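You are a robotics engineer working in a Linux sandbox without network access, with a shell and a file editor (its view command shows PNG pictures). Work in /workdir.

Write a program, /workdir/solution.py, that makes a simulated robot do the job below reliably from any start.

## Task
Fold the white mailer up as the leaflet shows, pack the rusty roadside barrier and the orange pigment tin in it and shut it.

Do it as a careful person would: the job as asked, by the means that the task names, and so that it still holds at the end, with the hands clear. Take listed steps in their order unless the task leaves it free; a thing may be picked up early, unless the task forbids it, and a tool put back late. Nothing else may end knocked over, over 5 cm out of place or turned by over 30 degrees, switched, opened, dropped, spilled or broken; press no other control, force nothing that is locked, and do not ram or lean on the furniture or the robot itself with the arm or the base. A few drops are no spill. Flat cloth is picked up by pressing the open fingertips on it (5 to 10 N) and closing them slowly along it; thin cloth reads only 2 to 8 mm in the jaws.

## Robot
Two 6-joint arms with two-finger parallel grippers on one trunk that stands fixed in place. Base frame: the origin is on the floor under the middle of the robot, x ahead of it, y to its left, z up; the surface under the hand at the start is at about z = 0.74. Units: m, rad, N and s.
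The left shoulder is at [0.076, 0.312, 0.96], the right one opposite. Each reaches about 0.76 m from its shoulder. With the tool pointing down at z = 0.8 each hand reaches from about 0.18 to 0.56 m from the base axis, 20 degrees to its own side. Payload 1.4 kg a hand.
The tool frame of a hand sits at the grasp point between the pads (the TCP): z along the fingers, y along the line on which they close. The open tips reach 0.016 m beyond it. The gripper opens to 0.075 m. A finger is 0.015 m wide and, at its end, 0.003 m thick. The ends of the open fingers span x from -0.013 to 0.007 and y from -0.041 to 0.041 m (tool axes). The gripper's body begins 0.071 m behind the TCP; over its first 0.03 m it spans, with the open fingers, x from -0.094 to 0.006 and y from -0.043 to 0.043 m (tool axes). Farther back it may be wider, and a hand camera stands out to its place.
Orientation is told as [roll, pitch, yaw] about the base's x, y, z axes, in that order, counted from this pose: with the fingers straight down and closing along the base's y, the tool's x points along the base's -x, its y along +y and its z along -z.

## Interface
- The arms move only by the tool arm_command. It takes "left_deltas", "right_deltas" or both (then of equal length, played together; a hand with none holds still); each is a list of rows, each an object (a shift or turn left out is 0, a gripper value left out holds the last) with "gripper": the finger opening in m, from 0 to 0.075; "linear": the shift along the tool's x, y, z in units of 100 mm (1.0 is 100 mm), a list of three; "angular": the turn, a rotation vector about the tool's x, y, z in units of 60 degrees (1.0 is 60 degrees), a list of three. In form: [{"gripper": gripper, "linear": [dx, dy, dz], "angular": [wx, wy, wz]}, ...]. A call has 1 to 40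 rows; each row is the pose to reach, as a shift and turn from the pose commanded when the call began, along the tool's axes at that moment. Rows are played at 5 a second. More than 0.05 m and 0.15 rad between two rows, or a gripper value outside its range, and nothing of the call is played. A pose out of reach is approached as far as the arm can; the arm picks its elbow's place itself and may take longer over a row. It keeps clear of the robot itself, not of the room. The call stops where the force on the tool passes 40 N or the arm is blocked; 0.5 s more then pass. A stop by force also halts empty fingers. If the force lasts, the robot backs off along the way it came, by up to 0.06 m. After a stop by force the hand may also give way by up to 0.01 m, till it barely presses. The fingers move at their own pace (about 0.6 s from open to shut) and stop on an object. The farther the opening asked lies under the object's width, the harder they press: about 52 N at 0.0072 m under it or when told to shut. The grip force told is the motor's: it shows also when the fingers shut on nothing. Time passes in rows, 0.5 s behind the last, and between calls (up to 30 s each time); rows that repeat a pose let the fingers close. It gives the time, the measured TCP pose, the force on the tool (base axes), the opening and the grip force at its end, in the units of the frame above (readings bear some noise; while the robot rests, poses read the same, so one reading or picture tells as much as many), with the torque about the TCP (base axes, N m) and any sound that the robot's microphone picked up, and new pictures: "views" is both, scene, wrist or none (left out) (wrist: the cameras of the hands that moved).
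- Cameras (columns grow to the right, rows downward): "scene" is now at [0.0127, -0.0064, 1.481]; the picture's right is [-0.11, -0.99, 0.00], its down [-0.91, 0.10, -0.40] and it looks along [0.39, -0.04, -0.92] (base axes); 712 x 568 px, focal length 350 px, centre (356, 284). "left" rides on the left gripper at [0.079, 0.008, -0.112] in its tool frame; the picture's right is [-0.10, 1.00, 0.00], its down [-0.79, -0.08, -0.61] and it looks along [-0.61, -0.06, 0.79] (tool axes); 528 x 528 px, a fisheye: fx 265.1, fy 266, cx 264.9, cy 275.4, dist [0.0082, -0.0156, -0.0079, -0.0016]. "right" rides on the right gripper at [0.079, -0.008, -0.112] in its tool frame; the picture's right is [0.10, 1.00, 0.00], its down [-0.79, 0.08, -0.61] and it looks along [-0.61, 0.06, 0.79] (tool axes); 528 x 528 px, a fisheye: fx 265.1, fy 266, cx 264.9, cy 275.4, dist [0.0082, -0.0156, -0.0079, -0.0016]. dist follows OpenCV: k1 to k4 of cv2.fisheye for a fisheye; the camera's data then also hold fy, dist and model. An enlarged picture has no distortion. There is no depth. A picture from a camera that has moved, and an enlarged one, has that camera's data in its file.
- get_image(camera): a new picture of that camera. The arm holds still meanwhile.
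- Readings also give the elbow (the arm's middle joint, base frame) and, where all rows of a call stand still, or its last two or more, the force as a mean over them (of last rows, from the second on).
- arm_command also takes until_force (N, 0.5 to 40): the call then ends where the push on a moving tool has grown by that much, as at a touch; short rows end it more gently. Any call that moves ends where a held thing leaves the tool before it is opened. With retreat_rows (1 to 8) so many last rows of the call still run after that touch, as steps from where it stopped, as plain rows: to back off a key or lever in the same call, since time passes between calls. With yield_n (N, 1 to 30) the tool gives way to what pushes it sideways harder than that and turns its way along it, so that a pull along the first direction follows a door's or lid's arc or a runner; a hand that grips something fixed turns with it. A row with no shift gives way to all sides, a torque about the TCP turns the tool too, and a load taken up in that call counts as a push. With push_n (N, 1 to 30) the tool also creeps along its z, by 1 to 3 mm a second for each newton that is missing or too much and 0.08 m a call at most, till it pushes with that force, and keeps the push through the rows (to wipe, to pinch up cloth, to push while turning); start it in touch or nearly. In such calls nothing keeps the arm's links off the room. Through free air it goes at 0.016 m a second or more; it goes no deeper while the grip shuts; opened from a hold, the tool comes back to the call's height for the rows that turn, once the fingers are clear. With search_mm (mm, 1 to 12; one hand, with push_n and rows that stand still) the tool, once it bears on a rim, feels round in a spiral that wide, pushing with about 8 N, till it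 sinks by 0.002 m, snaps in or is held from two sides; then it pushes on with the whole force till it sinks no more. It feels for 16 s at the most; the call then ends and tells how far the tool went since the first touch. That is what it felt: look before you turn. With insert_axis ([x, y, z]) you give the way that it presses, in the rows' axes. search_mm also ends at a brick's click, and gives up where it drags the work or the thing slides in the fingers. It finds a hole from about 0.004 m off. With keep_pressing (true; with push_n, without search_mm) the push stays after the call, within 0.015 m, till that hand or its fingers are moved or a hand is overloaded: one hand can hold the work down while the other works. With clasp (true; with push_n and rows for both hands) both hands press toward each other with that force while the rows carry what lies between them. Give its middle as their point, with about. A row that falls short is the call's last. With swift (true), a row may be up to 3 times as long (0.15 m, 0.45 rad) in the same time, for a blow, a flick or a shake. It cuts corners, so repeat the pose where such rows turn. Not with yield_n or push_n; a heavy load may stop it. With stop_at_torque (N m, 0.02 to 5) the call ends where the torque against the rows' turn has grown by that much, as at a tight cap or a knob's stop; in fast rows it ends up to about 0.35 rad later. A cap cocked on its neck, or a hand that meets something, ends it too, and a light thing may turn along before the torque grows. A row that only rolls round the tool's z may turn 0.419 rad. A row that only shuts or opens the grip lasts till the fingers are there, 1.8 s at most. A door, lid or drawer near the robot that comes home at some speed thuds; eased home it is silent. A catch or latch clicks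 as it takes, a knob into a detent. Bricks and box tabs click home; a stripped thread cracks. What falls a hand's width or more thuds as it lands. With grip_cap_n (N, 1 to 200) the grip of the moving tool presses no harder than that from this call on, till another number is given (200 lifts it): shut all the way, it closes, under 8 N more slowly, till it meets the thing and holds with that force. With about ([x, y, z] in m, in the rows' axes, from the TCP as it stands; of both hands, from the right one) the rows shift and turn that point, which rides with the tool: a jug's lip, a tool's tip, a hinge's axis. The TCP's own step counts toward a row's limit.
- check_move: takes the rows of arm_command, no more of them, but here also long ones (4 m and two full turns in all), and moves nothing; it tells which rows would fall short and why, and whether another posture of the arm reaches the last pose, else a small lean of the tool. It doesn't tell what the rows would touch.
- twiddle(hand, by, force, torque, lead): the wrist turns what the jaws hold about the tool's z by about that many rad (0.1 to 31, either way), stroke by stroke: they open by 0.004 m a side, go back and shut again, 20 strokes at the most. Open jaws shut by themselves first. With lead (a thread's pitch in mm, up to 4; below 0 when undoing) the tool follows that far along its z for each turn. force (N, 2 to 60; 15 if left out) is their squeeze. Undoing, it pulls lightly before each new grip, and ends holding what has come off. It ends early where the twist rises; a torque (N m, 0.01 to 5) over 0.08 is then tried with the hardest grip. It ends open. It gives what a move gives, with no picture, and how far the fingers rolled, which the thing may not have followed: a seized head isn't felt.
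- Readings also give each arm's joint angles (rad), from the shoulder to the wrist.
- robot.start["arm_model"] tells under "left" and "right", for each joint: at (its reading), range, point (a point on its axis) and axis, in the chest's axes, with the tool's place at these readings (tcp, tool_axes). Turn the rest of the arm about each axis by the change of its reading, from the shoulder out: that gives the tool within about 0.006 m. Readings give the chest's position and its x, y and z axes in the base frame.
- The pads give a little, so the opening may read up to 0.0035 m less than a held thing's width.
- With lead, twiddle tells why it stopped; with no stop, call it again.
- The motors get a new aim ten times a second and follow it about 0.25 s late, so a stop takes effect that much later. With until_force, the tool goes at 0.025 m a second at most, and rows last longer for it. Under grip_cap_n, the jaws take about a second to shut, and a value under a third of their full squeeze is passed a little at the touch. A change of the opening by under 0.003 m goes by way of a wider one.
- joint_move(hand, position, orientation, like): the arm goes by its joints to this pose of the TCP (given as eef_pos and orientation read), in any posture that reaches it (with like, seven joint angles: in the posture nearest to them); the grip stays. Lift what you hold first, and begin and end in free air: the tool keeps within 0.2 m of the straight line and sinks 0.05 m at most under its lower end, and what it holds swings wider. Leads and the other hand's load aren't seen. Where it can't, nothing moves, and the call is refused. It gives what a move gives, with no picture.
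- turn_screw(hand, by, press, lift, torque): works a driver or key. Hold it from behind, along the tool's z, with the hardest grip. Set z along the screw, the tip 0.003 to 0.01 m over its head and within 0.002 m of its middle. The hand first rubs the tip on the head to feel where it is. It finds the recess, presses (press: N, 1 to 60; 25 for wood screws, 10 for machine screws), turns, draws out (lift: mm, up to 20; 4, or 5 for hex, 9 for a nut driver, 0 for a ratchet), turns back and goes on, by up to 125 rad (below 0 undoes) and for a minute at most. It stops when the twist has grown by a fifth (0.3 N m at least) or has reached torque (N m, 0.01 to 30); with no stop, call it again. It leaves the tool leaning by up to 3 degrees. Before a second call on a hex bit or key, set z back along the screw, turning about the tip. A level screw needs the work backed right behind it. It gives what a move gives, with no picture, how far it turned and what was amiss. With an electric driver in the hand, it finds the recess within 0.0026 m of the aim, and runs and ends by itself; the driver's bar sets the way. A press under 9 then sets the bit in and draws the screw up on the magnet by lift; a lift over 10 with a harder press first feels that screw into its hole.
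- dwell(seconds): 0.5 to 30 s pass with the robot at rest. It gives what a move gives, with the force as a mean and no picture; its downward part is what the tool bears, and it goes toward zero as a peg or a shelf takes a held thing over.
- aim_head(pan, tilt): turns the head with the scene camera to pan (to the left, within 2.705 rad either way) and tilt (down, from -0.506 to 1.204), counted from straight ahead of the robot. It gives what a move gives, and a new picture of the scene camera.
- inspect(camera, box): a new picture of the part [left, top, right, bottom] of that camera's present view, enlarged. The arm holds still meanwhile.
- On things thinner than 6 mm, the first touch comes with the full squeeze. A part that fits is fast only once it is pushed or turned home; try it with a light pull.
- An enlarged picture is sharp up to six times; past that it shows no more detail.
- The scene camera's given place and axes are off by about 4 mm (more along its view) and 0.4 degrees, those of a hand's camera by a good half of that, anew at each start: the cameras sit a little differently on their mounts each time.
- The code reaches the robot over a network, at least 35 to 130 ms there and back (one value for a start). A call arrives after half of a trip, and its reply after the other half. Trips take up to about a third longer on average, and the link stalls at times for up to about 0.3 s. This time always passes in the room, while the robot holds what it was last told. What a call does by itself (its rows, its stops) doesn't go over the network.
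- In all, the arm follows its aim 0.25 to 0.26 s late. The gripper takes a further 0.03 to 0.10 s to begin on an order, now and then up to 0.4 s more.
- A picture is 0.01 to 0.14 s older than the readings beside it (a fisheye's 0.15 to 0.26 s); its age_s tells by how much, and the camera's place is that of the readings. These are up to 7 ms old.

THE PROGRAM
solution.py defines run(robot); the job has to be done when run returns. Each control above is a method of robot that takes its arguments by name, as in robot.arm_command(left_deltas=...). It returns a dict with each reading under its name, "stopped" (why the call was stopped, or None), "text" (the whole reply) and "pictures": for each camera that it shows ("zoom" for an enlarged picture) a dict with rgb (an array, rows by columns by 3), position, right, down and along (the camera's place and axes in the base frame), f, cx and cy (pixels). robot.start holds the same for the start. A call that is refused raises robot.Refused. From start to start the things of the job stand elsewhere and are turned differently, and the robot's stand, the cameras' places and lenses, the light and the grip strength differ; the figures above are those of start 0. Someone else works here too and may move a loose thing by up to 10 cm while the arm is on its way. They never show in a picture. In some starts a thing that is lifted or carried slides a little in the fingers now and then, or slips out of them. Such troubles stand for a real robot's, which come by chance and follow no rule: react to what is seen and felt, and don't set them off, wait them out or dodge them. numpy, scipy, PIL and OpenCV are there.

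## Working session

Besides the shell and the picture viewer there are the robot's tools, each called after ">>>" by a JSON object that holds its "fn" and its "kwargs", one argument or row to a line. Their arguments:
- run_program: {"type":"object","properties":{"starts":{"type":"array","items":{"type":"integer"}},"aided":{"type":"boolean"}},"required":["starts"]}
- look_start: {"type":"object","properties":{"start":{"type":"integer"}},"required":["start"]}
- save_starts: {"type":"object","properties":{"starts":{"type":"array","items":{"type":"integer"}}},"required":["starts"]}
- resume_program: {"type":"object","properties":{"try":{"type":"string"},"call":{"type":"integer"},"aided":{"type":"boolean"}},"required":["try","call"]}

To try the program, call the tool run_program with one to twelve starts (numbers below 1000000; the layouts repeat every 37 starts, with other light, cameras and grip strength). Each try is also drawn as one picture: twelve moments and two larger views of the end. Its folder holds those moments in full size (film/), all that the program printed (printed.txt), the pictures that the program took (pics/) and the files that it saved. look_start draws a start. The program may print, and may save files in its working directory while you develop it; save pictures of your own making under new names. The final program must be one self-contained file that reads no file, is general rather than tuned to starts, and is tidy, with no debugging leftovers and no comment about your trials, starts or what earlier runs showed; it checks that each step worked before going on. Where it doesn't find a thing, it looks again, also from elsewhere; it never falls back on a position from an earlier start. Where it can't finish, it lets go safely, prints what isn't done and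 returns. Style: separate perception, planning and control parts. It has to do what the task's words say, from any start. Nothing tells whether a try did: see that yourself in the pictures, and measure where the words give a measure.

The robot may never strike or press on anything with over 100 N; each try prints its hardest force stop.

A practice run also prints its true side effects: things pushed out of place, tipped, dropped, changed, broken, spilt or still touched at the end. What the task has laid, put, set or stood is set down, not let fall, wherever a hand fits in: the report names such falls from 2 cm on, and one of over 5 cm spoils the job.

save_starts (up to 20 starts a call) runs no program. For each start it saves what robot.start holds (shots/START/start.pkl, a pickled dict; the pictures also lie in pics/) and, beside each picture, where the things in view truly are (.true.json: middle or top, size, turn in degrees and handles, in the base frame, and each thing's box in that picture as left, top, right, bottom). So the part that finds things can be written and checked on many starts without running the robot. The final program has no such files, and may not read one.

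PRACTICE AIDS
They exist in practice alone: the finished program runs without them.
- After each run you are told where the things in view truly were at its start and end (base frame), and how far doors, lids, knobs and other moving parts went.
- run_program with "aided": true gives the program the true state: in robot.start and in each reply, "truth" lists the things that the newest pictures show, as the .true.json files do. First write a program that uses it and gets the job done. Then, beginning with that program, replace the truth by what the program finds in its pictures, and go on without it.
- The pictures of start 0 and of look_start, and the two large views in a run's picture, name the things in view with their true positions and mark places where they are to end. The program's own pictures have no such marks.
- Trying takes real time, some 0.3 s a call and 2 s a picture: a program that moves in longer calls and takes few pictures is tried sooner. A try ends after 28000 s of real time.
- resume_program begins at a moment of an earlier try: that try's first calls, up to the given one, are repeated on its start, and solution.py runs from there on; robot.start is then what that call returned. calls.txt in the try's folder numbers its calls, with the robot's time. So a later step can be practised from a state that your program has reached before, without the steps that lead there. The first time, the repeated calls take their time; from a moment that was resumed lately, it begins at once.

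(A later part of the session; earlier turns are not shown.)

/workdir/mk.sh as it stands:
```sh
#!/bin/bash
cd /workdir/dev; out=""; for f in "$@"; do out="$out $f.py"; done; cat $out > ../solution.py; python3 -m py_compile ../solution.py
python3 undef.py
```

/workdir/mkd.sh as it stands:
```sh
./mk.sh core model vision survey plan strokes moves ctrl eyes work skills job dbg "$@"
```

```bash
cd /workdir && cat dev/skills.py dev/t30.py
```

```text
SEATING = (None, 9.7, 9.3, None, 10.1, 9.5, 9.0, None, 9.7, 9.3, None)


class Skills(Workplace):
    """The strokes as the hands play them."""

    def pinch(self, plan, name):
        hand, stroke, rest = plan.hand, self.approach(plan), self.mailer[name]
        self.hands.follow(hand, stroke["hover"])
        self.hands.settle(hand)
        self.hands.follow(hand, stroke["land"])
        stroke = plan(self.mailer, held=self.hands.squeeze(hand, 40, 12))
        self.hands.anchor(hand, stroke["tip"][0])
        for step in stroke["tip"]:
            step.opening = 40
        self.hands.follow(hand, stroke["tip"])
        self.hands.follow(hand, stroke["leave"], grip_cap_n=200)
        self.mailer = stroke["leave"][-1].mailer
        self.look(hand, unsure={name: (rest - 3, self.mailer[name] + 30)})
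        if self.mailer[name] < rest + 3:
            raise Astray

    def take(self, plan):
        """Grips a panel and leads it; gives the stroke."""
        hand, stroke = plan.hand, self.approach(plan)
        self.hands.follow(hand, stroke["reach"] + stroke["lead"][:1])
        width = self.hands.squeeze(hand, 0)
        if not 1 < width < 4.5:
            raise Astray
        self.hands.follow(hand, stroke["lead"][1:])
        return stroke

    def bend(self, plan, *names):
        """Leads a panel in a grip, lets go and looks at these creases."""
        before, stroke = self.mailer, self.take(plan)
        self.hands.follow(plan.hand, stroke["leave"])
        self.mailer = stroke["leave"][-1].mailer
        self.look(plan.hand, unsure={name: (min(before[name], self.mailer[name] - 25), self.mailer[name] + 15) for name in names})

    def plan_hold(self, mailer, held, hold_move, *moves):
        """Plans the other hand's hold, which brings the mailer into the held state, so that it leaves room for these moves.

        Gives the whole cost and the plan for the hold.
        """
        tried, beside = [], None
        while len(tried) < 4 and all(cost > 12 for cost, _ in tried):
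            state, steps, cost = held, [], 0.0
            for move in moves:
                plan = self.plan(move, mailer=state, beside=beside)
                steps, cost = steps + steps_of(plan(state)), cost + plan.cost
                state = steps[-1].mailer
            hold = self.plan(hold_move(other(plan.hand), [step.mailer for step in steps[4:-3:3]]), mailer=mailer,
                             beside=self.planner.swept(plan.hand, steps))
            tried.append((cost + hold.cost, hold))
            if beside is None and cost >= 100:
                break
            beside = self.planner.swept(hold.hand, hold(mailer)["stay"][:1])
        return min(tried, key=lambda pair: pair[0])

    def pin(self, hold):
        stroke = self.approach(hold)
        landed = self.hands.follow(hold.hand, stroke["hover"] + stroke["land"])
        self.holding = hold.hand, stroke["leave"]
        if not landed or (stroke["hover"][0].opening > 0 and self.hands[hold.hand].width < 1):
            raise Astray

    def prop(self, hold):
        """Takes this hold; gives what is left of its stroke as it fits the place that the mailer has come to."""
        before, stroke = self.mailer, self.take(hold)
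        self.holding, self.mailer = (hold.hand, stroke["lower"]), stroke["lead"][-1].mailer
        self.look(hold.hand)
        place = self.mailer.pose
        stroke = hold(before.laid(*place) if self.room.mailer_gaps(before, place) > 0.006 else before, place=place)
        self.holding = hold.hand, stroke["lower"]
        return stroke

    def flatten(self, plan):
        hand, stroke = plan.hand, self.approach(plan)
        self.hands.follow(hand, stroke["reach"] + stroke["lead"][:1])
        self.hands.squeeze(hand, 0)
        self.hands.follow(hand, stroke["lead"][1:])
        for steps in stroke["press"], *[stroke["press"][-2:0:-1] + stroke["press"][2:]] * 2:
            self.hands.follow(hand, steps)
            self.hands.dwell(2)
        for steps in stroke["ease"][:2], stroke["ease"][2:]:
            self.hands.follow(hand, steps)
        self.hands.follow(hand, stroke["leave"])
        self.mailer = stroke["leave"][-1].mailer

    def seat(self, hand, stroke):
        """Works a roll's tabs into their slots, and tells whether they clicked.

        Squeezing levers the roll's top over the ears, pressing creases it; either sticks while the other lasts.
        SEATING gives the opening for each press on the tabs, and None for a press that creases.
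        """
        hands, clicks = self.hands, self.hands.clicks
        for part in ("down", "close"):
            hands.insist(hand, stroke[part], grip_cap_n=25)
        for opening in SEATING:
            width = hands.squeeze(hand, 5, 8 if opening else 25)
            if width > 11:
                width = hands.squeeze(hand, 5, 25)
            if width < 5.5 or hands[hand].lag() > 0.025:
                break
            heard, steps = hands.clicks > clicks, stroke["crease"]
            if opening and not heard and width < 12:
                steps = stroke["seat"]
                for step in steps:
                    step.opening = opening
            hands.squeeze(hand, steps[0].opening, 25)
            hands.insist(hand, steps)
            hands.squeeze(hand, 5, 25)
            hands.squeeze(hand, 13, 25)
            if heard:
                break
            hands.insist(hand, stroke["ease"])
        return hands.clicks > clicks

    def roll(self, plan, side, prop=None):
        """Rolls a side in and sees whether it stays; a prop brings the back wall upright once the side is up."""
        hand, stroke = plan.hand, self.approach(plan)
        wall, top, inner = (f"{side} {part}" for part in ("wall", "top", "inner"))
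        if self.mailer[wall] < 18:
            raise Astray
        self.hands.follow(hand, stroke["reach"])
        self.hands.insist(hand, stroke["up"], together=True, grip_cap_n=25)
        if prop:
            self.hands.follow(other(hand), prop["rise"])
            self.mailer = self.mailer.folded({"back": 89})
        self.hands.insist(hand, stroke["over"], together=True)
        if self.hands[hand].lag() < 0.02 and self.seat(hand, stroke):
            self.hands.insist(hand, stroke["leave"], grip_cap_n=200)
        else:
            self.withdraw(hand, 22)
        ears = {f"{side} {end} ear": 82 for end in ("front", "back")}
        locked = self.mailer.folded({name: 90 for name in (wall, top, inner, *ears)})
        sprung = [(self.mailer.folded({wall: 50, top: bent, inner: 64 + bent / 2, **ears}),
                   {wall: (28, 68), inner: (48, 95)}) for bent in (8, 28)]
        self.look(hand, guesses=[(locked, {"front": (75, 90)}), *sprung])
        if prop and self.mailer.latched(side):
            self.holding = other(hand), prop["leave"]

    def close(self, plan):
        """Plays a stroke that presses a part of the lid to its end."""
        hand, stroke = plan.hand, self.approach(plan)
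        self.hands.follow(hand, stroke["reach"])
        self.hands.steer(hand, stroke["lead"], 0.03)
        self.hands.follow(hand, stroke["close"])
        self.hands[hand].trim = np.zeros(6)
        self.hands.follow(hand, stroke["leave"])
        self.mailer = stroke["leave"][-1].mailer

    def tuck(self, plan):
        hand, stroke = plan.hand, self.approach(plan)
        self.hands.follow(hand, stroke["reach"])
        reached = self.hands.steer(hand, stroke["close"])
        self.hands[hand].trim = np.zeros(6)
        if reached == len(stroke["close"]):
            self.hands.follow(hand, stroke["leave"])
        else:
            self.hands.follow(hand, stroke["close"][reached::-1] + stroke["reach"][::-1])
        self.let_go()
        self.mailer = stroke["leave"][-1].mailer
        self.look(hand, guesses=self.possible_states())

    def pick(self, plan, name):
        """Takes one of the goods where the hand's camera shows it; gives how wide it is in the fingers."""
        hand, blocks = plan.hand, self.room.blocks
        self.set_out(plan)
        seen = self.spot(name, self.eyes.wrist(hand), blocks[name], 0.04)
        if seen is None or abs(np.sin(seen.yaw - blocks[name].yaw)) > 0.3:
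            raise Astray
        blocks[name] = Block(seen.centre, GOODS[name], blocks[name].yaw + np.arctan(np.tan(seen.yaw - blocks[name].yaw)))
        stroke = plan(self.mailer)
        self.hands.follow(hand, stroke["hover"] + stroke["reach"][:1])
        self.hands.settle(hand)
        self.hands.follow(hand, stroke["reach"][1:])
        width = self.hands.squeeze(hand, 0, 25)
        if not 12 < width < GOODS[name][1] / MM + 5:
            raise Astray
        return width

    def carry(self, plan, name):
        """Sets one of the goods down elsewhere, or back where the way there fails, and looks where it stands."""
        hand, arm, blocks, width = plan.hand, self.hands[plan.hand], self.room.blocks, self.pick(plan, name)
        stroke, (p, R) = plan(self.mailer, width=width), arm.kin.forward(arm.angles())[:2]
        good, arrived = blocks[name], False
        load = (good.rim() - p) @ R
        try:
            if self.hands.follow(hand, stroke["lift"]):
                self.go_to(hand, stroke["set"][0], load)
                if self.mailer.encloses(stroke["set"][-1].p):
                    self.look(hand)
                arrived = True
        finally:
            if not arrived and abs(arm.width - width) < 5:
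                self.go_to(hand, stroke["lift"][-1], load)
                self.hands.follow(hand, stroke["back"])
        if not arrived:
            raise Astray
        stroke = plan(self.mailer, width=width)
        self.hands.follow(hand, stroke["set"][:2])
        self.hands.settle(hand)
        self.hands.follow(hand, stroke["set"][2:])
        p_set, R_set = arm.kin.forward(arm.angles())[:2]
        left = Block(p_set + R_set @ R.T @ (good.centre - p), GOODS[name])
        self.hands.squeeze(hand, stroke["leave"][0].opening)
        self.hands.follow(hand, stroke["leave"])
        seen = self.spot(name, self.eyes.wrist(hand), left, 0.03) or left
        blocks[name] = Block(seen.centre + arm.shift, GOODS[name], seen.yaw)
        if seen is left:
            raise Astray
import os,sys,glob,json,pickle; os.chdir('/tmp')
src=open('/workdir/solution.py').read().replace("_log=open('log.txt','w')","_log=sys.stdout").replace("import builtins, pickle","import sys, builtins, pickle")
exec(src); register()
def loadpic(path):
    path=path[:-4]; d=json.load(open(path+'.json')); d['rgb']=np.array(Image.open(path+'.png').convert('RGB')); return d
def wristview(J,pic,hand='right',width=60):
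    view=View(pic); e=J.eyes; R=view.R@e.seats[hand][1].T; arm=J.hands[hand]
    q=arm.kin.inverse(view.position-R@e.seats[hand][0],R)[0]; arm.measured=q; arm.torque=np.zeros(6); arm.width=width
    return e.placed(hand,view,q)
def draw(view,blocks):
    im=view.rgb.copy(); im[view.blocked]=im[view.blocked]*0.6+[0,0,60]
    for b,c in blocks:
        if b is not None:
            for p in view.project(b.rim()): cv2.circle(im,tuple(np.round(p).astype(int).tolist()),1,c,-1)
    return im
def mont(ims,cols=3,w=440):
    ims=[cv2.resize(i,(w,w*i.shape[0]//i.shape[1]),interpolation=cv2.INTER_AREA) for i in ims]; h=max(i.shape[0] for i in ims)
    out=np.zeros((h*((len(ims)+cols-1)//cols),w*cols,3),np.uint8)
    for k,i in enumerate(ims): out[k//cols*h:k//cols*h+i.shape[0],k%cols*w:k%cols*w+w]=i
    Image.fromarray(out).save('/workdir/pics/m.png')
```

```bash
cd /workdir && ./mkd.sh e29 && rm -f resume.txt.bak && grep -n "resume" dev/dbg.py | head
```

```text
96:    """new job, or the one of /workdir/resume.txt when resumed"""
99:        path=open('/workdir/resume.txt').read().strip(); J,n,tr=pickle.load(open(path,'rb'))
```

>>> {"fn": "run_program", "kwargs": {
  "starts": [1,3,5,7,16,17,37,39,45,46,50,52],
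  "aided": true
}}

```text
start 1: the program ran to its end; ended at 1637 s after 698 calls; force stops 0; side effects: none; picture: runs/068_start1/film.png
truly, at the start (base frame, m): white mailer middle [0.375, 0.286, 0.741], turned -114.0 degrees; rusty roadside barrier middle [0.351, -0.204, 0.752], turned 20.0 degrees; white mailer inside top [0.378, 0.284, 0.743], turned -114.0 degrees; orange pigment tin middle [0.37, -0.098, 0.749], turned 45.0 degrees; green rag middle [0.277, -0.424, 0.761], its own corners [[0.282, -0.364, 0.742], [0.195, -0.399, 0.742], [0.352, -0.403, 0.764], [0.379, -0.412, 0.741]], 24% lying open; white mailer front wall middle [0.289, 0.324, 0.741], turned to 0.0 degrees (shut 90.0, open 0.0); white mailer right front ear middle [0.24, 0.212, 0.741], turned to -0.0 degrees (shut 90.0, open 0.0); orange t-shirt middle [0.522, -0.472, 0.784], its own corners (two of the hem, then the upper outer ends) [[0.428, -0.481, 0.743], [0.532, -0.453, 0.742], [0.441, -0.601, 0.752], [0.453, -0.413, 0.741]], the middle of its top edge [0.632, -0.505, 0.745], 12% lying open; white mailer right outer wall middle [0.321, 0.166, 0.741], turned to 0.0 degrees (shut 90.0, open 0.0); white mailer right wall top middle [0.307, 0.134, 0.741], turned to 0.0 degrees (shut 90.0, open 0.0); white mailer left front ear middle [0.34, 0.436, 0.741], turned to -0.0 degrees (shut 90.0, open 0.0); white mailer right inner wall middle [0.292, 0.101, 0.741], turned to 0.0 degrees (shut 90.0, open 0.0); white mailer back wall middle [0.461, 0.248, 0.741], turned to -0.0 degrees (shut 90.0, open 0.0); white mailer right back ear middle [0.409, 0.136, 0.741], turned to 0.0 degrees (shut 90.0, open 0.0); white mailer left outer wall middle [0.428, 0.406, 0.741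], turned to 0.0 degrees (shut 90.0, open 0.0); white mailer left wall top middle [0.443, 0.438, 0.741], turned to 0.0 degrees (shut 90.0, open 0.0)
truly, at the end (base frame, m): white mailer middle [0.395, 0.036, 0.741], turned -105.0 degrees; green rag middle [0.277, -0.424, 0.761], its own corners [[0.282, -0.364, 0.742], [0.195, -0.399, 0.742], [0.352, -0.403, 0.764], [0.379, -0.412, 0.741]], 24% lying open; orange t-shirt middle [0.522, -0.472, 0.784], its own corners (two of the hem, then the upper outer ends) [[0.428, -0.481, 0.743], [0.532, -0.453, 0.742], [0.441, -0.601, 0.752], [0.453, -0.413, 0.741]], the middle of its top edge [0.632, -0.505, 0.745], 12% lying open
truly, parts that move: white mailer front wall turns from 90 (shut) to 0 (open) degrees: 0 at the start, 0 to 162.2 on the way, 88.4 at the end; white mailer right front ear turns from 90 (shut) to 0 (open) degrees: -0 at the start, -76.5 to 138 on the way, 89.5 at the end; white mailer right outer wall turns from 90 (shut) to 0 (open) degrees: 0 at the start, -0.2 to 90.4 on the way, 89.5 at the end; white mailer right wall top turns from 90 (shut) to 0 (open) degrees: 0 at the start, -0.1 to 90.9 on the way, 88.6 at the end; white mailer left front ear turns from 90 (shut) to 0 (open) degrees: -0 at the start, -76.5 to 142.6 on the way, 89.5 at the end; white mailer right inner wall turns from 90 (shut) to 0 (open) degrees: 0 at the start, -0.1 to 131.1 on the way, 90.7 at the end; white mailer back wall turns from 90 (shut) to 0 (open) degrees: -0 at the start, -0.3 to 87.7 on the way, 84.5 at the end; white mailer right back ear turns from 90 (shut) to 0 (open) degrees: 0 at the start, 0 to 100.5 on the way, 89.5 at the end

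start 3: the program ran to its end; ended at 1415 s after 605 calls; force stops 0; side effects: none; picture: runs/068_start3/film.png
truly, at the start (base frame, m): white mailer middle [0.428, 0.152, 0.741], turned -108.0 degrees; rusty roadside barrier middle [0.419, -0.315, 0.752], turned 75.0 degrees; white mailer inside top [0.431, 0.15, 0.743], turned -108.0 degrees; orange pigment tin middle [0.334, -0.143, 0.749], turned -110.0 degrees; white mailer right front ear middle [0.301, 0.065, 0.741], turned to -0.0 degrees (shut 90.0, open 0.0); white mailer front wall middle [0.339, 0.181, 0.741], turned to 0.0 degrees (shut 90.0, open 0.0); white mailer right outer wall middle [0.386, 0.027, 0.741], turned to 0.0 degrees (shut 90.0, open 0.0); white mailer right wall top middle [0.375, -0.007, 0.741], turned to 0.0 degrees (shut 90.0, open 0.0); white mailer right inner wall middle [0.364, -0.04, 0.741], turned to 0.0 degrees (shut 90.0, open 0.0); white mailer left front ear middle [0.378, 0.297, 0.741], turned to -0.0 degrees (shut 90.0, open 0.0); white mailer right back ear middle [0.477, 0.006, 0.741], turned to 0.0 degrees (shut 90.0, open 0.0); white mailer back wall middle [0.517, 0.122, 0.741], turned to -0.0 degrees (shut 90.0, open 0.0); white mailer left outer wall middle [0.469, 0.276, 0.741], turned to 0.0 degrees (shut 90.0, open 0.0); white mailer left wall top middle [0.48, 0.31, 0.741], turned to 0.0 degrees (shut 90.0, open 0.0); white mailer left back ear middle [0.554, 0.239, 0.741], turned to 0.0 degrees (shut 90.0, open 0.0); white mailer right lid wing middle [0.57, -0.013, 0.741], turned to 0.0 degrees (shut 90.0, open 0.0)
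truly, at the end (base frame, m): white mailer middle [0.375, 0.011, 0.741], turned -96.0 degrees; green rag middle [0.377, -0.574, 0.761], its own corners [[0.382, -0.514, 0.742], [0.295, -0.549, 0.742], [0.452, -0.553, 0.764], [0.479, -0.562, 0.741]], 24% lying open
truly, parts that move: white mailer right front ear turns from 90 (shut) to 0 (open) degrees: -0 at the start, -73.6 to 141.7 on the way, 89.5 at the end; white mailer front wall turns from 90 (shut) to 0 (open) degrees: 0 at the start, 0 to 161.8 on the way, 88.7 at the end; white mailer right outer wall turns from 90 (shut) to 0 (open) degrees: 0 at the start, -0.2 to 90.4 on the way, 89.6 at the end; white mailer right wall top turns from 90 (shut) to 0 (open) degrees: 0 at the start, -0.1 to 91 on the way, 89.1 at the end; white mailer right inner wall turns from 90 (shut) to 0 (open) degrees: 0 at the start, 0 to 134.5 on the way, 90.3 at the end; white mailer left front ear turns from 90 (shut) to 0 (open) degrees: -0 at the start, -73.6 to 148.9 on the way, 89.5 at the end; white mailer right back ear turns from 90 (shut) to 0 (open) degrees: 0 at the start, 0 to 101.2 on the way, 89.5 at the end; white mailer back wall turns from 90 (shut) to 0 (open) degrees: -0 at the start, -0.1 to 87.4 on the way, 84.6 at the end

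start 5: the program ran to its end; ended at 1450 s after 648 calls; force stops 1, the hardest at 40 N; side effects: none; picture: runs/068_start5/film.png
truly, at the start (base frame, m): white mailer middle [0.345, 0.265, 0.741], turned -104.0 degrees; rusty roadside barrier middle [0.489, -0.217, 0.752], turned -104.0 degrees; white mailer inside top [0.349, 0.264, 0.743], turned -104.0 degrees; orange pigment tin middle [0.339, -0.026, 0.749], turned 66.0 degrees; white mailer front wall middle [0.255, 0.288, 0.741], turned to 0.0 degrees (shut 90.0, open 0.0); white mailer back wall middle [0.437, 0.242, 0.741], turned to -0.0 degrees (shut 90.0, open 0.0); white mailer right inner wall middle [0.296, 0.069, 0.741], turned to 0.0 degrees (shut 90.0, open 0.0); white mailer left outer wall middle [0.377, 0.392, 0.741], turned to 0.0 degrees (shut 90.0, open 0.0); white mailer right outer wall middle [0.314, 0.138, 0.741], turned to 0.0 degrees (shut 90.0, open 0.0); white mailer left front ear middle [0.285, 0.406, 0.741], turned to -0.0 degrees (shut 90.0, open 0.0); white mailer right front ear middle [0.226, 0.169, 0.741], turned to -0.0 degrees (shut 90.0, open 0.0); white mailer left back ear middle [0.465, 0.361, 0.741], turned to 0.0 degrees (shut 90.0, open 0.0); white mailer right back ear middle [0.406, 0.123, 0.741], turned to 0.0 degrees (shut 90.0, open 0.0); white mailer right wall top middle [0.305, 0.103, 0.741], turned to 0.0 degrees (shut 90.0, open 0.0); white mailer left wall top middle [0.386, 0.427, 0.741], turned to 0.0 degrees (shut 90.0, open 0.0); white mailer lid middle [0.526, 0.219, 0.741], turned to -0.0 degrees (shut 90.0, open 0.0)
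truly, at the end (base frame, m): white mailer middle [0.391, 0.028, 0.741], turned -95.0 degrees; green rag middle [0.327, -0.424, 0.761], its own corners [[0.332, -0.363, 0.742], [0.245, -0.399, 0.742], [0.402, -0.403, 0.764], [0.429, -0.412, 0.741]], 24% lying open
truly, parts that move: white mailer front wall turns from 90 (shut) to 0 (open) degrees: 0 at the start, 0 to 157.4 on the way, 86.3 at the end; white mailer back wall turns from 90 (shut) to 0 (open) degrees: -0 at the start, -0.4 to 88 on the way, 84.3 at the end; white mailer right inner wall turns from 90 (shut) to 0 (open) degrees: 0 at the start, 0 to 130.4 on the way, 96.8 at the end; white mailer left outer wall turns from 90 (shut) to 0 (open) degrees: 0 at the start, -0.2 to 90.5 on the way, 89.5 at the end; white mailer right outer wall turns from 90 (shut) to 0 (open) degrees: 0 at the start, -0.3 to 90.5 on the way, 89.6 at the end; white mailer left front ear turns from 90 (shut) to 0 (open) degrees: -0 at the start, -58.2 to 136.9 on the way, 89.5 at the end; white mailer right front ear turns from 90 (shut) to 0 (open) degrees: -0 at the start, -58.2 to 140.9 on the way, 89.5 at the end; white mailer left back ear turns from 90 (shut) to 0 (open) degrees: 0 at the start, 0 to 101.9 on the way, 89.5 at the end

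start 7: the program ran to its end; ended at 834 s after 376 calls; force stops 1, the hardest at 40 N; side effects: none; picture: runs/068_start7/film.png
truly, at the start (base frame, m): white mailer middle [0.291, 0.37, 0.741], turned -86.0 degrees; rusty roadside barrier middle [0.319, -0.105, 0.752], turned -80.0 degrees; white mailer inside top [0.295, 0.37, 0.743], turned -86.0 degrees; orange pigment tin middle [0.299, 0.043, 0.749], turned -137.0 degrees; green rag middle [0.277, -0.374, 0.761], its own corners [[0.282, -0.313, 0.742], [0.195, -0.349, 0.742], [0.352, -0.353, 0.764], [0.379, -0.362, 0.741]], 24% lying open; white mailer right outer wall middle [0.3, 0.239, 0.741], turned to 0.0 degrees (shut 90.0, open 0.0); white mailer right front ear middle [0.207, 0.241, 0.741], turned to -0.0 degrees (shut 90.0, open 0.0); white mailer right wall top middle [0.302, 0.203, 0.741], turned to 0.0 degrees (shut 90.0, open 0.0); orange t-shirt middle [0.522, -0.422, 0.784], its own corners (two of the hem, then the upper outer ends) [[0.428, -0.43, 0.743], [0.533, -0.403, 0.742], [0.442, -0.551, 0.752], [0.453, -0.363, 0.741]], the middle of its top edge [0.632, -0.454, 0.745], 12% lying open; white mailer front wall middle [0.198, 0.364, 0.741], turned to 0.0 degrees (shut 90.0, open 0.0); white mailer right back ear middle [0.392, 0.253, 0.741], turned to 0.0 degrees (shut 90.0, open 0.0); white mailer right inner wall middle [0.304, 0.168, 0.741], turned to 0.0 degrees (shut 90.0, open 0.0); white mailer back wall middle [0.385, 0.375, 0.741], turned to -0.0 degrees (shut 90.0, open 0.0); white mailer left outer wall middle [0.283, 0.5, 0.741], turned to 0.0 degrees (shut 90.0, open 0.0); white mailer left front ear middle [0.191, 0.486, 0.741], turned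 to -0.0 degrees (shut 90.0, open 0.0); white mailer right lid wing middle [0.485, 0.27, 0.741], turned to 0.0 degrees (shut 90.0, open 0.0)
truly, at the end (base frame, m): white mailer middle [0.334, 0.245, 0.743], turned -52.0 degrees; rusty roadside barrier middle [0.297, -0.238, 0.752], turned 172.0 degrees; white mailer inside top [0.337, 0.248, 0.745], turned -52.0 degrees; orange pigment tin middle [0.431, -0.247, 0.749], turned 131.0 degrees; white mailer left inner wall middle [0.215, 0.396, 0.765], turned to 46.3 degrees (shut 90.0, open 0.0); white mailer left wall top middle [0.231, 0.376, 0.742], turned to 0.2 degrees (shut 90.0, open 0.0); white mailer left back ear middle [0.327, 0.37, 0.781], turned to 75.4 degrees (shut 90.0, open 0.0); white mailer left outer wall middle [0.253, 0.348, 0.742], turned to 1.0 degrees (shut 90.0, open 0.0); white mailer left lid wing middle [0.393, 0.436, 0.813], turned to 0.3 degrees (shut 90.0, open 0.0); white mailer left front ear middle [0.193, 0.29, 0.764], turned to -0.0 degrees (shut 90.0, open 0.0); white mailer back wall middle [0.403, 0.3, 0.762], turned to 35.0 degrees (shut 90.0, open 0.0); white mailer lid middle [0.462, 0.348, 0.815], turned to -0.4 degrees (shut 90.0, open 0.0); white mailer front wall middle [0.268, 0.194, 0.767], turned to 47.5 degrees (shut 90.0, open 0.0); white mailer tuck flap middle [0.519, 0.394, 0.865], turned to -0.0 degrees (shut 90.0, open 0.0); green rag middle [0.277, -0.374, 0.761], its own corners [[0.282, -0.313, 0.742], [0.195, -0.349, 0.742], [0.352, -0.353, 0.764], [0.379, -0.362, 0.741]], 24% lying open; white mailer right back ear middle [0.453, 0.21, 0.785], turned to 74.6 degrees (shut 90.0, open 0.0)
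truly, parts that move: white mailer right outer wall turns from 90 (shut) to 0 (open) degrees: 0 at the start, -0.2 to 2.4 on the way, -0 at the end; white mailer right front ear turns from 90 (shut) to 0 (open) degrees: -0 at the start, -1 to 2.9 on the way, -1 at the end; white mailer right wall top turns from 90 (shut) to 0 (open) degrees: 0 at the start, -1.2 to 11.8 on the way, -1 at the end; white mailer front wall turns from 90 (shut) to 0 (open) degrees: 0 at the start, 0 to 68.1 on the way, 47.5 at the end; white mailer right back ear turns from 90 (shut) to 0 (open) degrees: 0 at the start, 0 to 95.3 on the way, 74.6 at the end; white mailer right inner wall turns from 90 (shut) to 0 (open) degrees: 0 at the start, -0.1 to 87.8 on the way, 31.9 at the end; white mailer back wall turns from 90 (shut) to 0 (open) degrees: -0 at the start, -0.1 to 37.9 on the way, 35 at the end; white mailer left outer wall turns from 90 (shut) to 0 (open) degrees: 0 at the start, -0.2 to 1.2 on the way, 1 at the end

start 16: the program ran to its end; ended at 1590 s after 669 calls; force stops 1, the hardest at 40 N; side effects: none; picture: runs/068_start16/film.png
truly, at the start (base frame, m): white mailer middle [0.311, 0.281, 0.741], turned -60.0 degrees; rusty roadside barrier middle [0.243, -0.012, 0.752], turned 108.0 degrees; white mailer inside top [0.315, 0.283, 0.743], turned -60.0 degrees; orange pigment tin middle [0.484, 0.033, 0.749], turned 150.0 degrees; green rag middle [0.277, -0.424, 0.761], its own corners [[0.282, -0.364, 0.742], [0.195, -0.399, 0.742], [0.352, -0.403, 0.764], [0.379, -0.412, 0.741]], 24% lying open; white mailer front wall middle [0.23, 0.233, 0.741], turned to 0.0 degrees (shut 90.0, open 0.0); white mailer left outer wall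 middle [0.245, 0.394, 0.741], turned to 0.0 degrees (shut 90.0, open 0.0); white mailer left front ear middle [0.169, 0.34, 0.741], turned to -0.0 degrees (shut 90.0, open 0.0); white mailer back wall middle [0.393, 0.328, 0.741], turned to -0.0 degrees (shut 90.0, open 0.0); white mailer left wall top middle [0.227, 0.425, 0.741], turned to 0.0 degrees (shut 90.0, open 0.0); white mailer left back ear middle [0.329, 0.433, 0.741], turned to 0.0 degrees (shut 90.0, open 0.0); white mailer right outer wall middle [0.378, 0.168, 0.741], turned to 0.0 degrees (shut 90.0, open 0.0); white mailer right front ear middle [0.293, 0.128, 0.741], turned to -0.0 degrees (shut 90.0, open 0.0); orange t-shirt middle [0.522, -0.472, 0.784], its own corners (two of the hem, then the upper outer ends) [[0.428, -0.481, 0.743], [0.532, -0.453, 0.742], [0.441, -0.601, 0.752], [0.453, -0.413, 0.741]], the middle of its top edge [0.632, -0.505, 0.745], 12% lying open; white mailer left inner wall middle [0.209, 0.455, 0.741], turned to 0.0 degrees (shut 90.0, open 0.0); white mailer right back ear middle [0.453, 0.222, 0.741], turned to 0.0 degrees (shut 90.0, open 0.0)
truly, at the end (base frame, m): white mailer middle [0.389, 0.029, 0.741], turned -97.0 degrees; green rag middle [0.277, -0.424, 0.761], its own corners [[0.282, -0.364, 0.742], [0.195, -0.399, 0.742], [0.352, -0.403, 0.764], [0.379, -0.412, 0.741]], 24% lying open; orange t-shirt middle [0.522, -0.472, 0.784], its own corners (two of the hem, then the upper outer ends) [[0.428, -0.481, 0.743], [0.532, -0.453, 0.742], [0.441, -0.601, 0.752], [0.453, -0.413, 0.741]], the middle of its top edge [0.632, -0.505, 0.745], 12% lying open
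truly, parts that move: white mailer front wall turns from 90 (shut) to 0 (open) degrees: 0 at the start, 0 to 162.6 on the way, 88 at the end; white mailer left outer wall turns from 90 (shut) to 0 (open) degrees: 0 at the start, -0.3 to 90.4 on the way, 89.5 at the end; white mailer left front ear turns from 90 (shut) to 0 (open) degrees: -0 at the start, -78.2 to 145.7 on the way, 89.5 at the end; white mailer back wall turns from 90 (shut) to 0 (open) degrees: -0 at the start, -0.8 to 89.3 on the way, 86.6 at the end; white mailer left wall top turns from 90 (shut) to 0 (open) degrees: 0 at the start, -0.1 to 91 on the way, 90.1 at the end; white mailer left back ear turns from 90 (shut) to 0 (open) degrees: 0 at the start, 0 to 95.3 on the way, 89.5 at the end; white mailer right outer wall turns from 90 (shut) to 0 (open) degrees: 0 at the start, -0.4 to 90.5 on the way, 89.6 at the end; white mailer right front ear turns from 90 (shut) to 0 (open) degrees: -0 at the start, -78.2 to 147.9 on the way, 89.5 at the end

start 17: the program ran to its end; ended at 1709 s after 759 calls; force stops 0; side effects: none; picture: runs/068_start17/film.png
truly, at the start (base frame, m): white mailer middle [0.458, 0.187, 0.741], turned -72.0 degrees; rusty roadside barrier middle [0.498, -0.148, 0.752], turned -21.0 degrees; white mailer inside top [0.462, 0.188, 0.743], turned -72.0 degrees; orange pigment tin middle [0.359, -0.289, 0.749], turned -114.0 degrees; white mailer front wall middle [0.369, 0.159, 0.741], turned to 0.0 degrees (shut 90.0, open 0.0); white mailer left front ear middle [0.333, 0.276, 0.741], turned to -0.0 degrees (shut 90.0, open 0.0); white mailer left outer wall middle [0.419, 0.312, 0.741], turned to 0.0 degrees (shut 90.0, open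 0.0); white mailer left wall top middle [0.408, 0.346, 0.741], turned to 0.0 degrees (shut 90.0, open 0.0); green rag middle [0.427, -0.474, 0.761], its own corners [[0.432, -0.413, 0.742], [0.345, -0.449, 0.742], [0.502, -0.453, 0.764], [0.529, -0.461, 0.741]], 24% lying open; white mailer right front ear middle [0.407, 0.042, 0.741], turned to -0.0 degrees (shut 90.0, open 0.0); white mailer left inner wall middle [0.397, 0.38, 0.741], turned to 0.0 degrees (shut 90.0, open 0.0); white mailer back wall middle [0.548, 0.215, 0.741], turned to -0.0 degrees (shut 90.0, open 0.0); white mailer left back ear middle [0.51, 0.332, 0.741], turned to 0.0 degrees (shut 90.0, open 0.0); white mailer right outer wall middle [0.498, 0.062, 0.741], turned to 0.0 degrees (shut 90.0, open 0.0); white mailer right wall top middle [0.509, 0.028, 0.741], turned to 0.0 degrees (shut 90.0, open 0.0); white mailer right back ear middle [0.584, 0.098, 0.741], turned to 0.0 degrees (shut 90.0, open 0.0)
truly, at the end (base frame, m): white mailer middle [0.452, -0.002, 0.741], turned -111.0 degrees; orange pigment tin middle [0.423, 0.016, 0.752], turned -47.0 degrees; white mailer tuck flap middle [0.401, 0.018, 0.873], turned to 57.2 degrees (shut 90.0, open 0.0); white mailer back wall middle [0.511, -0.024, 0.774], turned to 86.5 degrees (shut 90.0, open 0.0); white mailer lid middle [0.47, -0.008, 0.844], turned to 54.4 degrees (shut 90.0, open 0.0); white mailer right back ear middle [0.452, -0.103, 0.774], turned to 89.5 degrees (shut 90.0, open 0.0); white mailer right lid wing middle [0.424, -0.085, 0.826], turned to 88.1 degrees (shut 90.0, open 0.0); white mailer front wall middle [0.395, 0.02, 0.774], turned to 91.2 degrees (shut 90.0, open 0.0); white mailer right wall top middle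 [0.418, -0.09, 0.807], turned to 87.3 degrees (shut 90.0, open 0.0); white mailer left wall top middle [0.486, 0.087, 0.807], turned to 90.2 degrees (shut 90.0, open 0.0); white mailer right inner wall middle [0.419, -0.087, 0.775], turned to 92.0 degrees (shut 90.0, open 0.0); white mailer right outer wall middle [0.417, -0.094, 0.774], turned to 89.6 degrees (shut 90.0, open 0.0); white mailer right front ear middle [0.387, -0.078, 0.772], turned to 89.6 degrees (shut 90.0, open 0.0); white mailer left inner wall middle [0.485, 0.084, 0.774], turned to 89.2 degrees (shut 90.0, open 0.0); white mailer left outer wall middle [0.487, 0.09, 0.774], turned to 89.6 degrees (shut 90.0, open 0.0); mailer leaflet middle [0.752, -0.114, 0.873], turned -95.0 degrees
truly, parts that move: white mailer front wall turns from 90 (shut) to 0 (open) degrees: 0 at the start, 0 to 162.2 on the way, 91.2 at the end; white mailer left front ear turns from 90 (shut) to 0 (open) degrees: -0 at the start, -77 to 147.5 on the way, 89.6 at the end; white mailer left outer wall turns from 90 (shut) to 0 (open) degrees: 0 at the start, -0.2 to 90.5 on the way, 89.6 at the end; white mailer left wall top turns from 90 (shut) to 0 (open) degrees: 0 at the start, 0 to 91.4 on the way, 90.2 at the end; white mailer right front ear turns from 90 (shut) to 0 (open) degrees: -0 at the start, -77 to 134.1 on the way, 89.6 at the end; white mailer left inner wall turns from 90 (shut) to 0 (open) degrees: 0 at the start, 0 to 138.6 on the way, 89.2 at the end; white mailer back wall turns from 90 (shut) to 0 (open) degrees: -0 at the start, -0.1 to 88.1 on the way, 86.5 at the end; white mailer left back ear turns from 90 (shut) to 0 (open) degrees: 0 at the start, 0 to 95.5 on the way, 89.5 at the end

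start 37: the program ran to its end; ended at 1545 s after 663 calls; force stops 0; side effects: none; picture: runs/068_start37/film.png
truly, at the start (base frame, m): white mailer middle [0.445, 0.142, 0.741], turned -52.0 degrees; rusty roadside barrier middle [0.484, -0.181, 0.752], turned 99.0 degrees; white mailer inside top [0.448, 0.144, 0.743], turned -52.0 degrees; orange pigment tin middle [0.58, -0.167, 0.749], turned 85.0 degrees; white mailer left front ear middle [0.296, 0.181, 0.741], turned to -0.0 degrees (shut 90.0, open 0.0); white mailer left outer wall middle [0.364, 0.245, 0.741], turned to 0.0 degrees (shut 90.0, open 0.0); white mailer left wall top middle [0.342, 0.273, 0.741], turned to 0.0 degrees (shut 90.0, open 0.0); white mailer front wall middle [0.371, 0.084, 0.741], turned to 0.0 degrees (shut 90.0, open 0.0); white mailer left inner wall middle [0.32, 0.301, 0.741], turned to 0.0 degrees (shut 90.0, open 0.0); white mailer left back ear middle [0.442, 0.295, 0.741], turned to 0.0 degrees (shut 90.0, open 0.0); white mailer back wall middle [0.519, 0.2, 0.741], turned to -0.0 degrees (shut 90.0, open 0.0); green rag middle [0.427, -0.524, 0.761], its own corners [[0.432, -0.463, 0.742], [0.345, -0.499, 0.742], [0.502, -0.503, 0.764], [0.529, -0.511, 0.741]], 24% lying open; white mailer right front ear middle [0.448, -0.012, 0.741], turned to -0.0 degrees (shut 90.0, open 0.0); white mailer right outer wall middle [0.526, 0.039, 0.741], turned to 0.0 degrees (shut 90.0, open 0.0); white mailer left lid wing middle [0.523, 0.345, 0.741], turned to 0.0 degrees (shut 90.0, open 0.0); white mailer lid middle [0.591, 0.257, 0.741], turned to -0.0 degrees (shut 90.0, open 0.0)
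truly, at the end (base frame, m): white mailer middle [0.375, 0.028, 0.741], turned -97.0 degrees; green rag middle [0.427, -0.524, 0.761], its own corners [[0.432, -0.463, 0.742], [0.345, -0.499, 0.742], [0.502, -0.503, 0.764], [0.529, -0.511, 0.741]], 24% lying open
truly, parts that move: white mailer left front ear turns from 90 (shut) to 0 (open) degrees: -0 at the start, -69 to 150.9 on the way, 89.5 at the end; white mailer left outer wall turns from 90 (shut) to 0 (open) degrees: 0 at the start, -0.3 to 90.4 on the way, 89.5 at the end; white mailer left wall top turns from 90 (shut) to 0 (open) degrees: 0 at the start, 0 to 91.1 on the way, 89.5 at the end; white mailer front wall turns from 90 (shut) to 0 (open) degrees: 0 at the start, 0 to 160.7 on the way, 87.9 at the end; white mailer left inner wall turns from 90 (shut) to 0 (open) degrees: 0 at the start, 0 to 136.8 on the way, 89.9 at the end; white mailer left back ear turns from 90 (shut) to 0 (open) degrees: 0 at the start, 0 to 96.1 on the way, 89.5 at the end; white mailer back wall turns from 90 (shut) to 0 (open) degrees: -0 at the start, -0.6 to 88.6 on the way, 84.4 at the end; white mailer right front ear turns from 90 (shut) to 0 (open) degrees: -0 at the start, -69 to 143.4 on the way, 89.5 at the end

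start 39: the program ran to its end; ended at 1446 s after 650 calls; force stops 1, the hardest at 40 N; side effects: none; picture: runs/068_start39/film.png
truly, at the start (base frame, m): white mailer middle [0.426, 0.18, 0.741], turned -42.0 degrees; rusty roadside barrier middle [0.4, -0.359, 0.752], turned 166.0 degrees; white mailer inside top [0.429, 0.183, 0.743], turned -42.0 degrees; orange pigment tin middle [0.401, -0.219, 0.749], turned 87.0 degrees; white mailer left lid wing middle [0.47, 0.394, 0.741], turned to 0.0 degrees (shut 90.0, open 0.0); white mailer right front ear middle [0.454, 0.03, 0.741], turned to -0.0 degrees (shut 90.0, open 0.0); white mailer left back ear middle [0.398, 0.331, 0.741], turned to 0.0 degrees (shut 90.0, open 0.0); white mailer left inner wall middle [0.277, 0.317, 0.741], turned to 0.0 degrees (shut 90.0, open 0.0); white mailer front wall middle [0.363, 0.111, 0.741], turned to 0.0 degrees (shut 90.0, open 0.0); white mailer left wall top middle [0.303, 0.293, 0.741], turned to 0.0 degrees (shut 90.0, open 0.0); white mailer left outer wall middle [0.329, 0.269, 0.741], turned to 0.0 degrees (shut 90.0, open 0.0); white mailer right outer wall middle [0.523, 0.092, 0.741], turned to 0.0 degrees (shut 90.0, open 0.0); white mailer right wall top middle [0.549, 0.068, 0.741], turned to 0.0 degrees (shut 90.0, open 0.0); white mailer lid middle [0.552, 0.318, 0.741], turned to -0.0 degrees (shut 90.0, open 0.0); white mailer right inner wall middle [0.576, 0.044, 0.741], turned to 0.0 degrees (shut 90.0, open 0.0); white mailer left front ear middle [0.273, 0.194, 0.741], turned to -0.0 degrees (shut 90.0, open 0.0)
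truly, at the end (base frame, m): white mailer middle [0.404, 0.015, 0.741], turned -101.0 degrees; green rag middle [0.377, -0.574, 0.761], its own corners [[0.382, -0.514, 0.742], [0.295, -0.549, 0.742], [0.452, -0.553, 0.764], [0.479, -0.562, 0.741]], 24% lying open
truly, parts that move: white mailer left lid wing turns from 90 (shut) to 0 (open) degrees: 0 at the start, -0.2 to 172 on the way, 90.2 at the end; white mailer right front ear turns from 90 (shut) to 0 (open) degrees: -0 at the start, -40.3 to 126.4 on the way, 89.5 at the end; white mailer left back ear turns from 90 (shut) to 0 (open) degrees: 0 at the start, 0 to 96 on the way, 89.5 at the end; white mailer left inner wall turns from 90 (shut) to 0 (open) degrees: 0 at the start, 0 to 137.6 on the way, 88.8 at the end; white mailer front wall turns from 90 (shut) to 0 (open) degrees: 0 at the start, 0 to 152 on the way, 87.2 at the end; white mailer left wall top turns from 90 (shut) to 0 (open) degrees: 0 at the start, -0.7 to 91.4 on the way, 90.6 at the end; white mailer left outer wall turns from 90 (shut) to 0 (open) degrees: 0 at the start, -0.2 to 90.5 on the way, 89.5 at the end; white mailer right outer wall turns from 90 (shut) to 0 (open) degrees: 0 at the start, -0.3 to 90.5 on the way, 89.5 at the end

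start 45: the program ran to its end; ended at 1562 s after 686 calls; force stops 0; side effects: none; picture: runs/068_start45/film.png
truly, at the start (base frame, m): white mailer middle [0.495, 0.218, 0.741], turned -67.0 degrees; rusty roadside barrier middle [0.538, -0.246, 0.752], turned -146.0 degrees; white mailer inside top [0.499, 0.22, 0.743], turned -67.0 degrees; orange pigment tin middle [0.52, -0.138, 0.749], turned 31.0 degrees; green rag middle [0.427, -0.474, 0.761], its own corners [[0.432, -0.413, 0.742], [0.345, -0.449, 0.742], [0.502, -0.453, 0.764], [0.529, -0.461, 0.741]], 24% lying open; white mailer left front ear middle [0.362, 0.295, 0.741], turned to -0.0 degrees (shut 90.0, open 0.0); white mailer front wall middle [0.408, 0.182, 0.741], turned to 0.0 degrees (shut 90.0, open 0.0); white mailer left outer wall middle [0.444, 0.339, 0.741], turned to 0.0 degrees (shut 90.0, open 0.0); white mailer left wall top middle [0.43, 0.372, 0.741], turned to 0.0 degrees (shut 90.0, open 0.0); white mailer left inner wall middle [0.417, 0.405, 0.741], turned to 0.0 degrees (shut 90.0, open 0.0); white mailer right front ear middle [0.457, 0.069, 0.741], turned to -0.0 degrees (shut 90.0, open 0.0); white mailer left back ear middle [0.533, 0.367, 0.741], turned to 0.0 degrees (shut 90.0, open 0.0); white mailer right outer wall middle [0.545, 0.097, 0.741], turned to 0.0 degrees (shut 90.0, open 0.0); white mailer back wall middle [0.582, 0.255, 0.741], turned to -0.0 degrees (shut 90.0, open 0.0); orange t-shirt middle [0.672, -0.522, 0.784], its own corners (two of the hem, then the upper outer ends) [[0.578, -0.53, 0.743], [0.683, -0.503, 0.742], [0.592, -0.651, 0.752], [0.603, -0.463, 0.741]], the middle of its top edge [0.783, -0.554, 0.745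], 12% lying open; white mailer right wall top middle [0.559, 0.064, 0.741], turned to 0.0 degrees (shut 90.0, open 0.0)
truly, at the end (base frame, m): white mailer middle [0.382, 0.033, 0.741], turned -95.0 degrees; green rag middle [0.427, -0.474, 0.761], its own corners [[0.432, -0.413, 0.742], [0.345, -0.449, 0.742], [0.502, -0.453, 0.764], [0.529, -0.461, 0.741]], 24% lying open
truly, parts that move: white mailer left front ear turns from 90 (shut) to 0 (open) degrees: -0 at the start, -51.9 to 151.3 on the way, 89.5 at the end; white mailer front wall turns from 90 (shut) to 0 (open) degrees: 0 at the start, 0 to 155.5 on the way, 88 at the end; white mailer left outer wall turns from 90 (shut) to 0 (open) degrees: 0 at the start, -0.2 to 90.4 on the way, 89.5 at the end; white mailer left wall top turns from 90 (shut) to 0 (open) degrees: 0 at the start, 0 to 91.2 on the way, 90.3 at the end; white mailer left inner wall turns from 90 (shut) to 0 (open) degrees: 0 at the start, 0 to 138.9 on the way, 89.1 at the end; white mailer right front ear turns from 90 (shut) to 0 (open) degrees: -0 at the start, -51.9 to 143 on the way, 89.5 at the end; white mailer left back ear turns from 90 (shut) to 0 (open) degrees: 0 at the start, 0 to 95.5 on the way, 89.5 at the end; white mailer right outer wall turns from 90 (shut) to 0 (open) degrees: 0 at the start, -0.2 to 90.5 on the way, 89.5 at the end

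start 46: the program ran to its end; ended at 962 s after 382 calls; force stops 0; side effects: none; picture: runs/068_start46/film.png
truly, at the start (base frame, m): white mailer middle [0.442, 0.19, 0.741], turned -72.0 degrees; rusty roadside barrier middle [0.436, -0.15, 0.752], turned -73.0 degrees; white mailer inside top [0.446, 0.192, 0.743], turned -72.0 degrees; orange pigment tin middle [0.528, -0.102, 0.749], turned 3.0 degrees; green rag middle [0.427, -0.474, 0.761], its own corners [[0.432, -0.413, 0.742], [0.345, -0.449, 0.742], [0.502, -0.453, 0.764], [0.529, -0.461, 0.741]], 24% lying open; white mailer left inner wall middle [0.379, 0.383, 0.741], turned to 0.0 degrees (shut 90.0, open 0.0); white mailer left wall top middle [0.39, 0.349, 0.741], turned to 0.0 degrees (shut 90.0, open 0.0); white mailer left front ear middle [0.316, 0.278, 0.741], turned to -0.0 degrees (shut 90.0, open 0.0); white mailer left outer wall middle [0.401, 0.315, 0.741], turned to 0.0 degrees (shut 90.0, open 0.0); orange t-shirt middle [0.672, -0.522, 0.784], its own corners (two of the hem, then the upper outer ends) [[0.578, -0.53, 0.743], [0.683, -0.503, 0.742], [0.592, -0.651, 0.752], [0.603, -0.463, 0.741]], the middle of its top edge [0.783, -0.554, 0.745], 12% lying open; white mailer left back ear middle [0.492, 0.335, 0.741], turned to 0.0 degrees (shut 90.0, open 0.0); white mailer front wall middle [0.353, 0.161, 0.741], turned to 0.0 degrees (shut 90.0, open 0.0); white mailer left lid wing middle [0.586, 0.354, 0.741], turned to 0.0 degrees (shut 90.0, open 0.0)
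truly, at the end (base frame, m): white mailer middle [0.403, 0.136, 0.768], turned -88.0 degrees; rusty roadside barrier middle [0.462, -0.281, 0.752], turned 11.0 degrees; white mailer inside top [0.407, 0.136, 0.768], turned -88.0 degrees; orange pigment tin middle [0.552, -0.342, 0.749], turned -169.0 degrees; green rag middle [0.427, -0.474, 0.761], its own corners [[0.432, -0.413, 0.742], [0.345, -0.449, 0.742], [0.502, -0.453, 0.764], [0.529, -0.461, 0.741]], 24% lying open; white mailer left inner wall middle [0.405, 0.33, 0.788], turned to 40.7 degrees (shut 90.0, open 0.0); white mailer left wall top middle [0.397, 0.303, 0.769], turned to 0.4 degrees (shut 90.0, open 0.0); white mailer left front ear middle [0.381, 0.234, 0.814], turned to 82.4 degrees (shut 90.0, open 0.0); white mailer left outer wall middle [0.398, 0.267, 0.768], turned to 0.1 degrees (shut 90.0, open 0.0)
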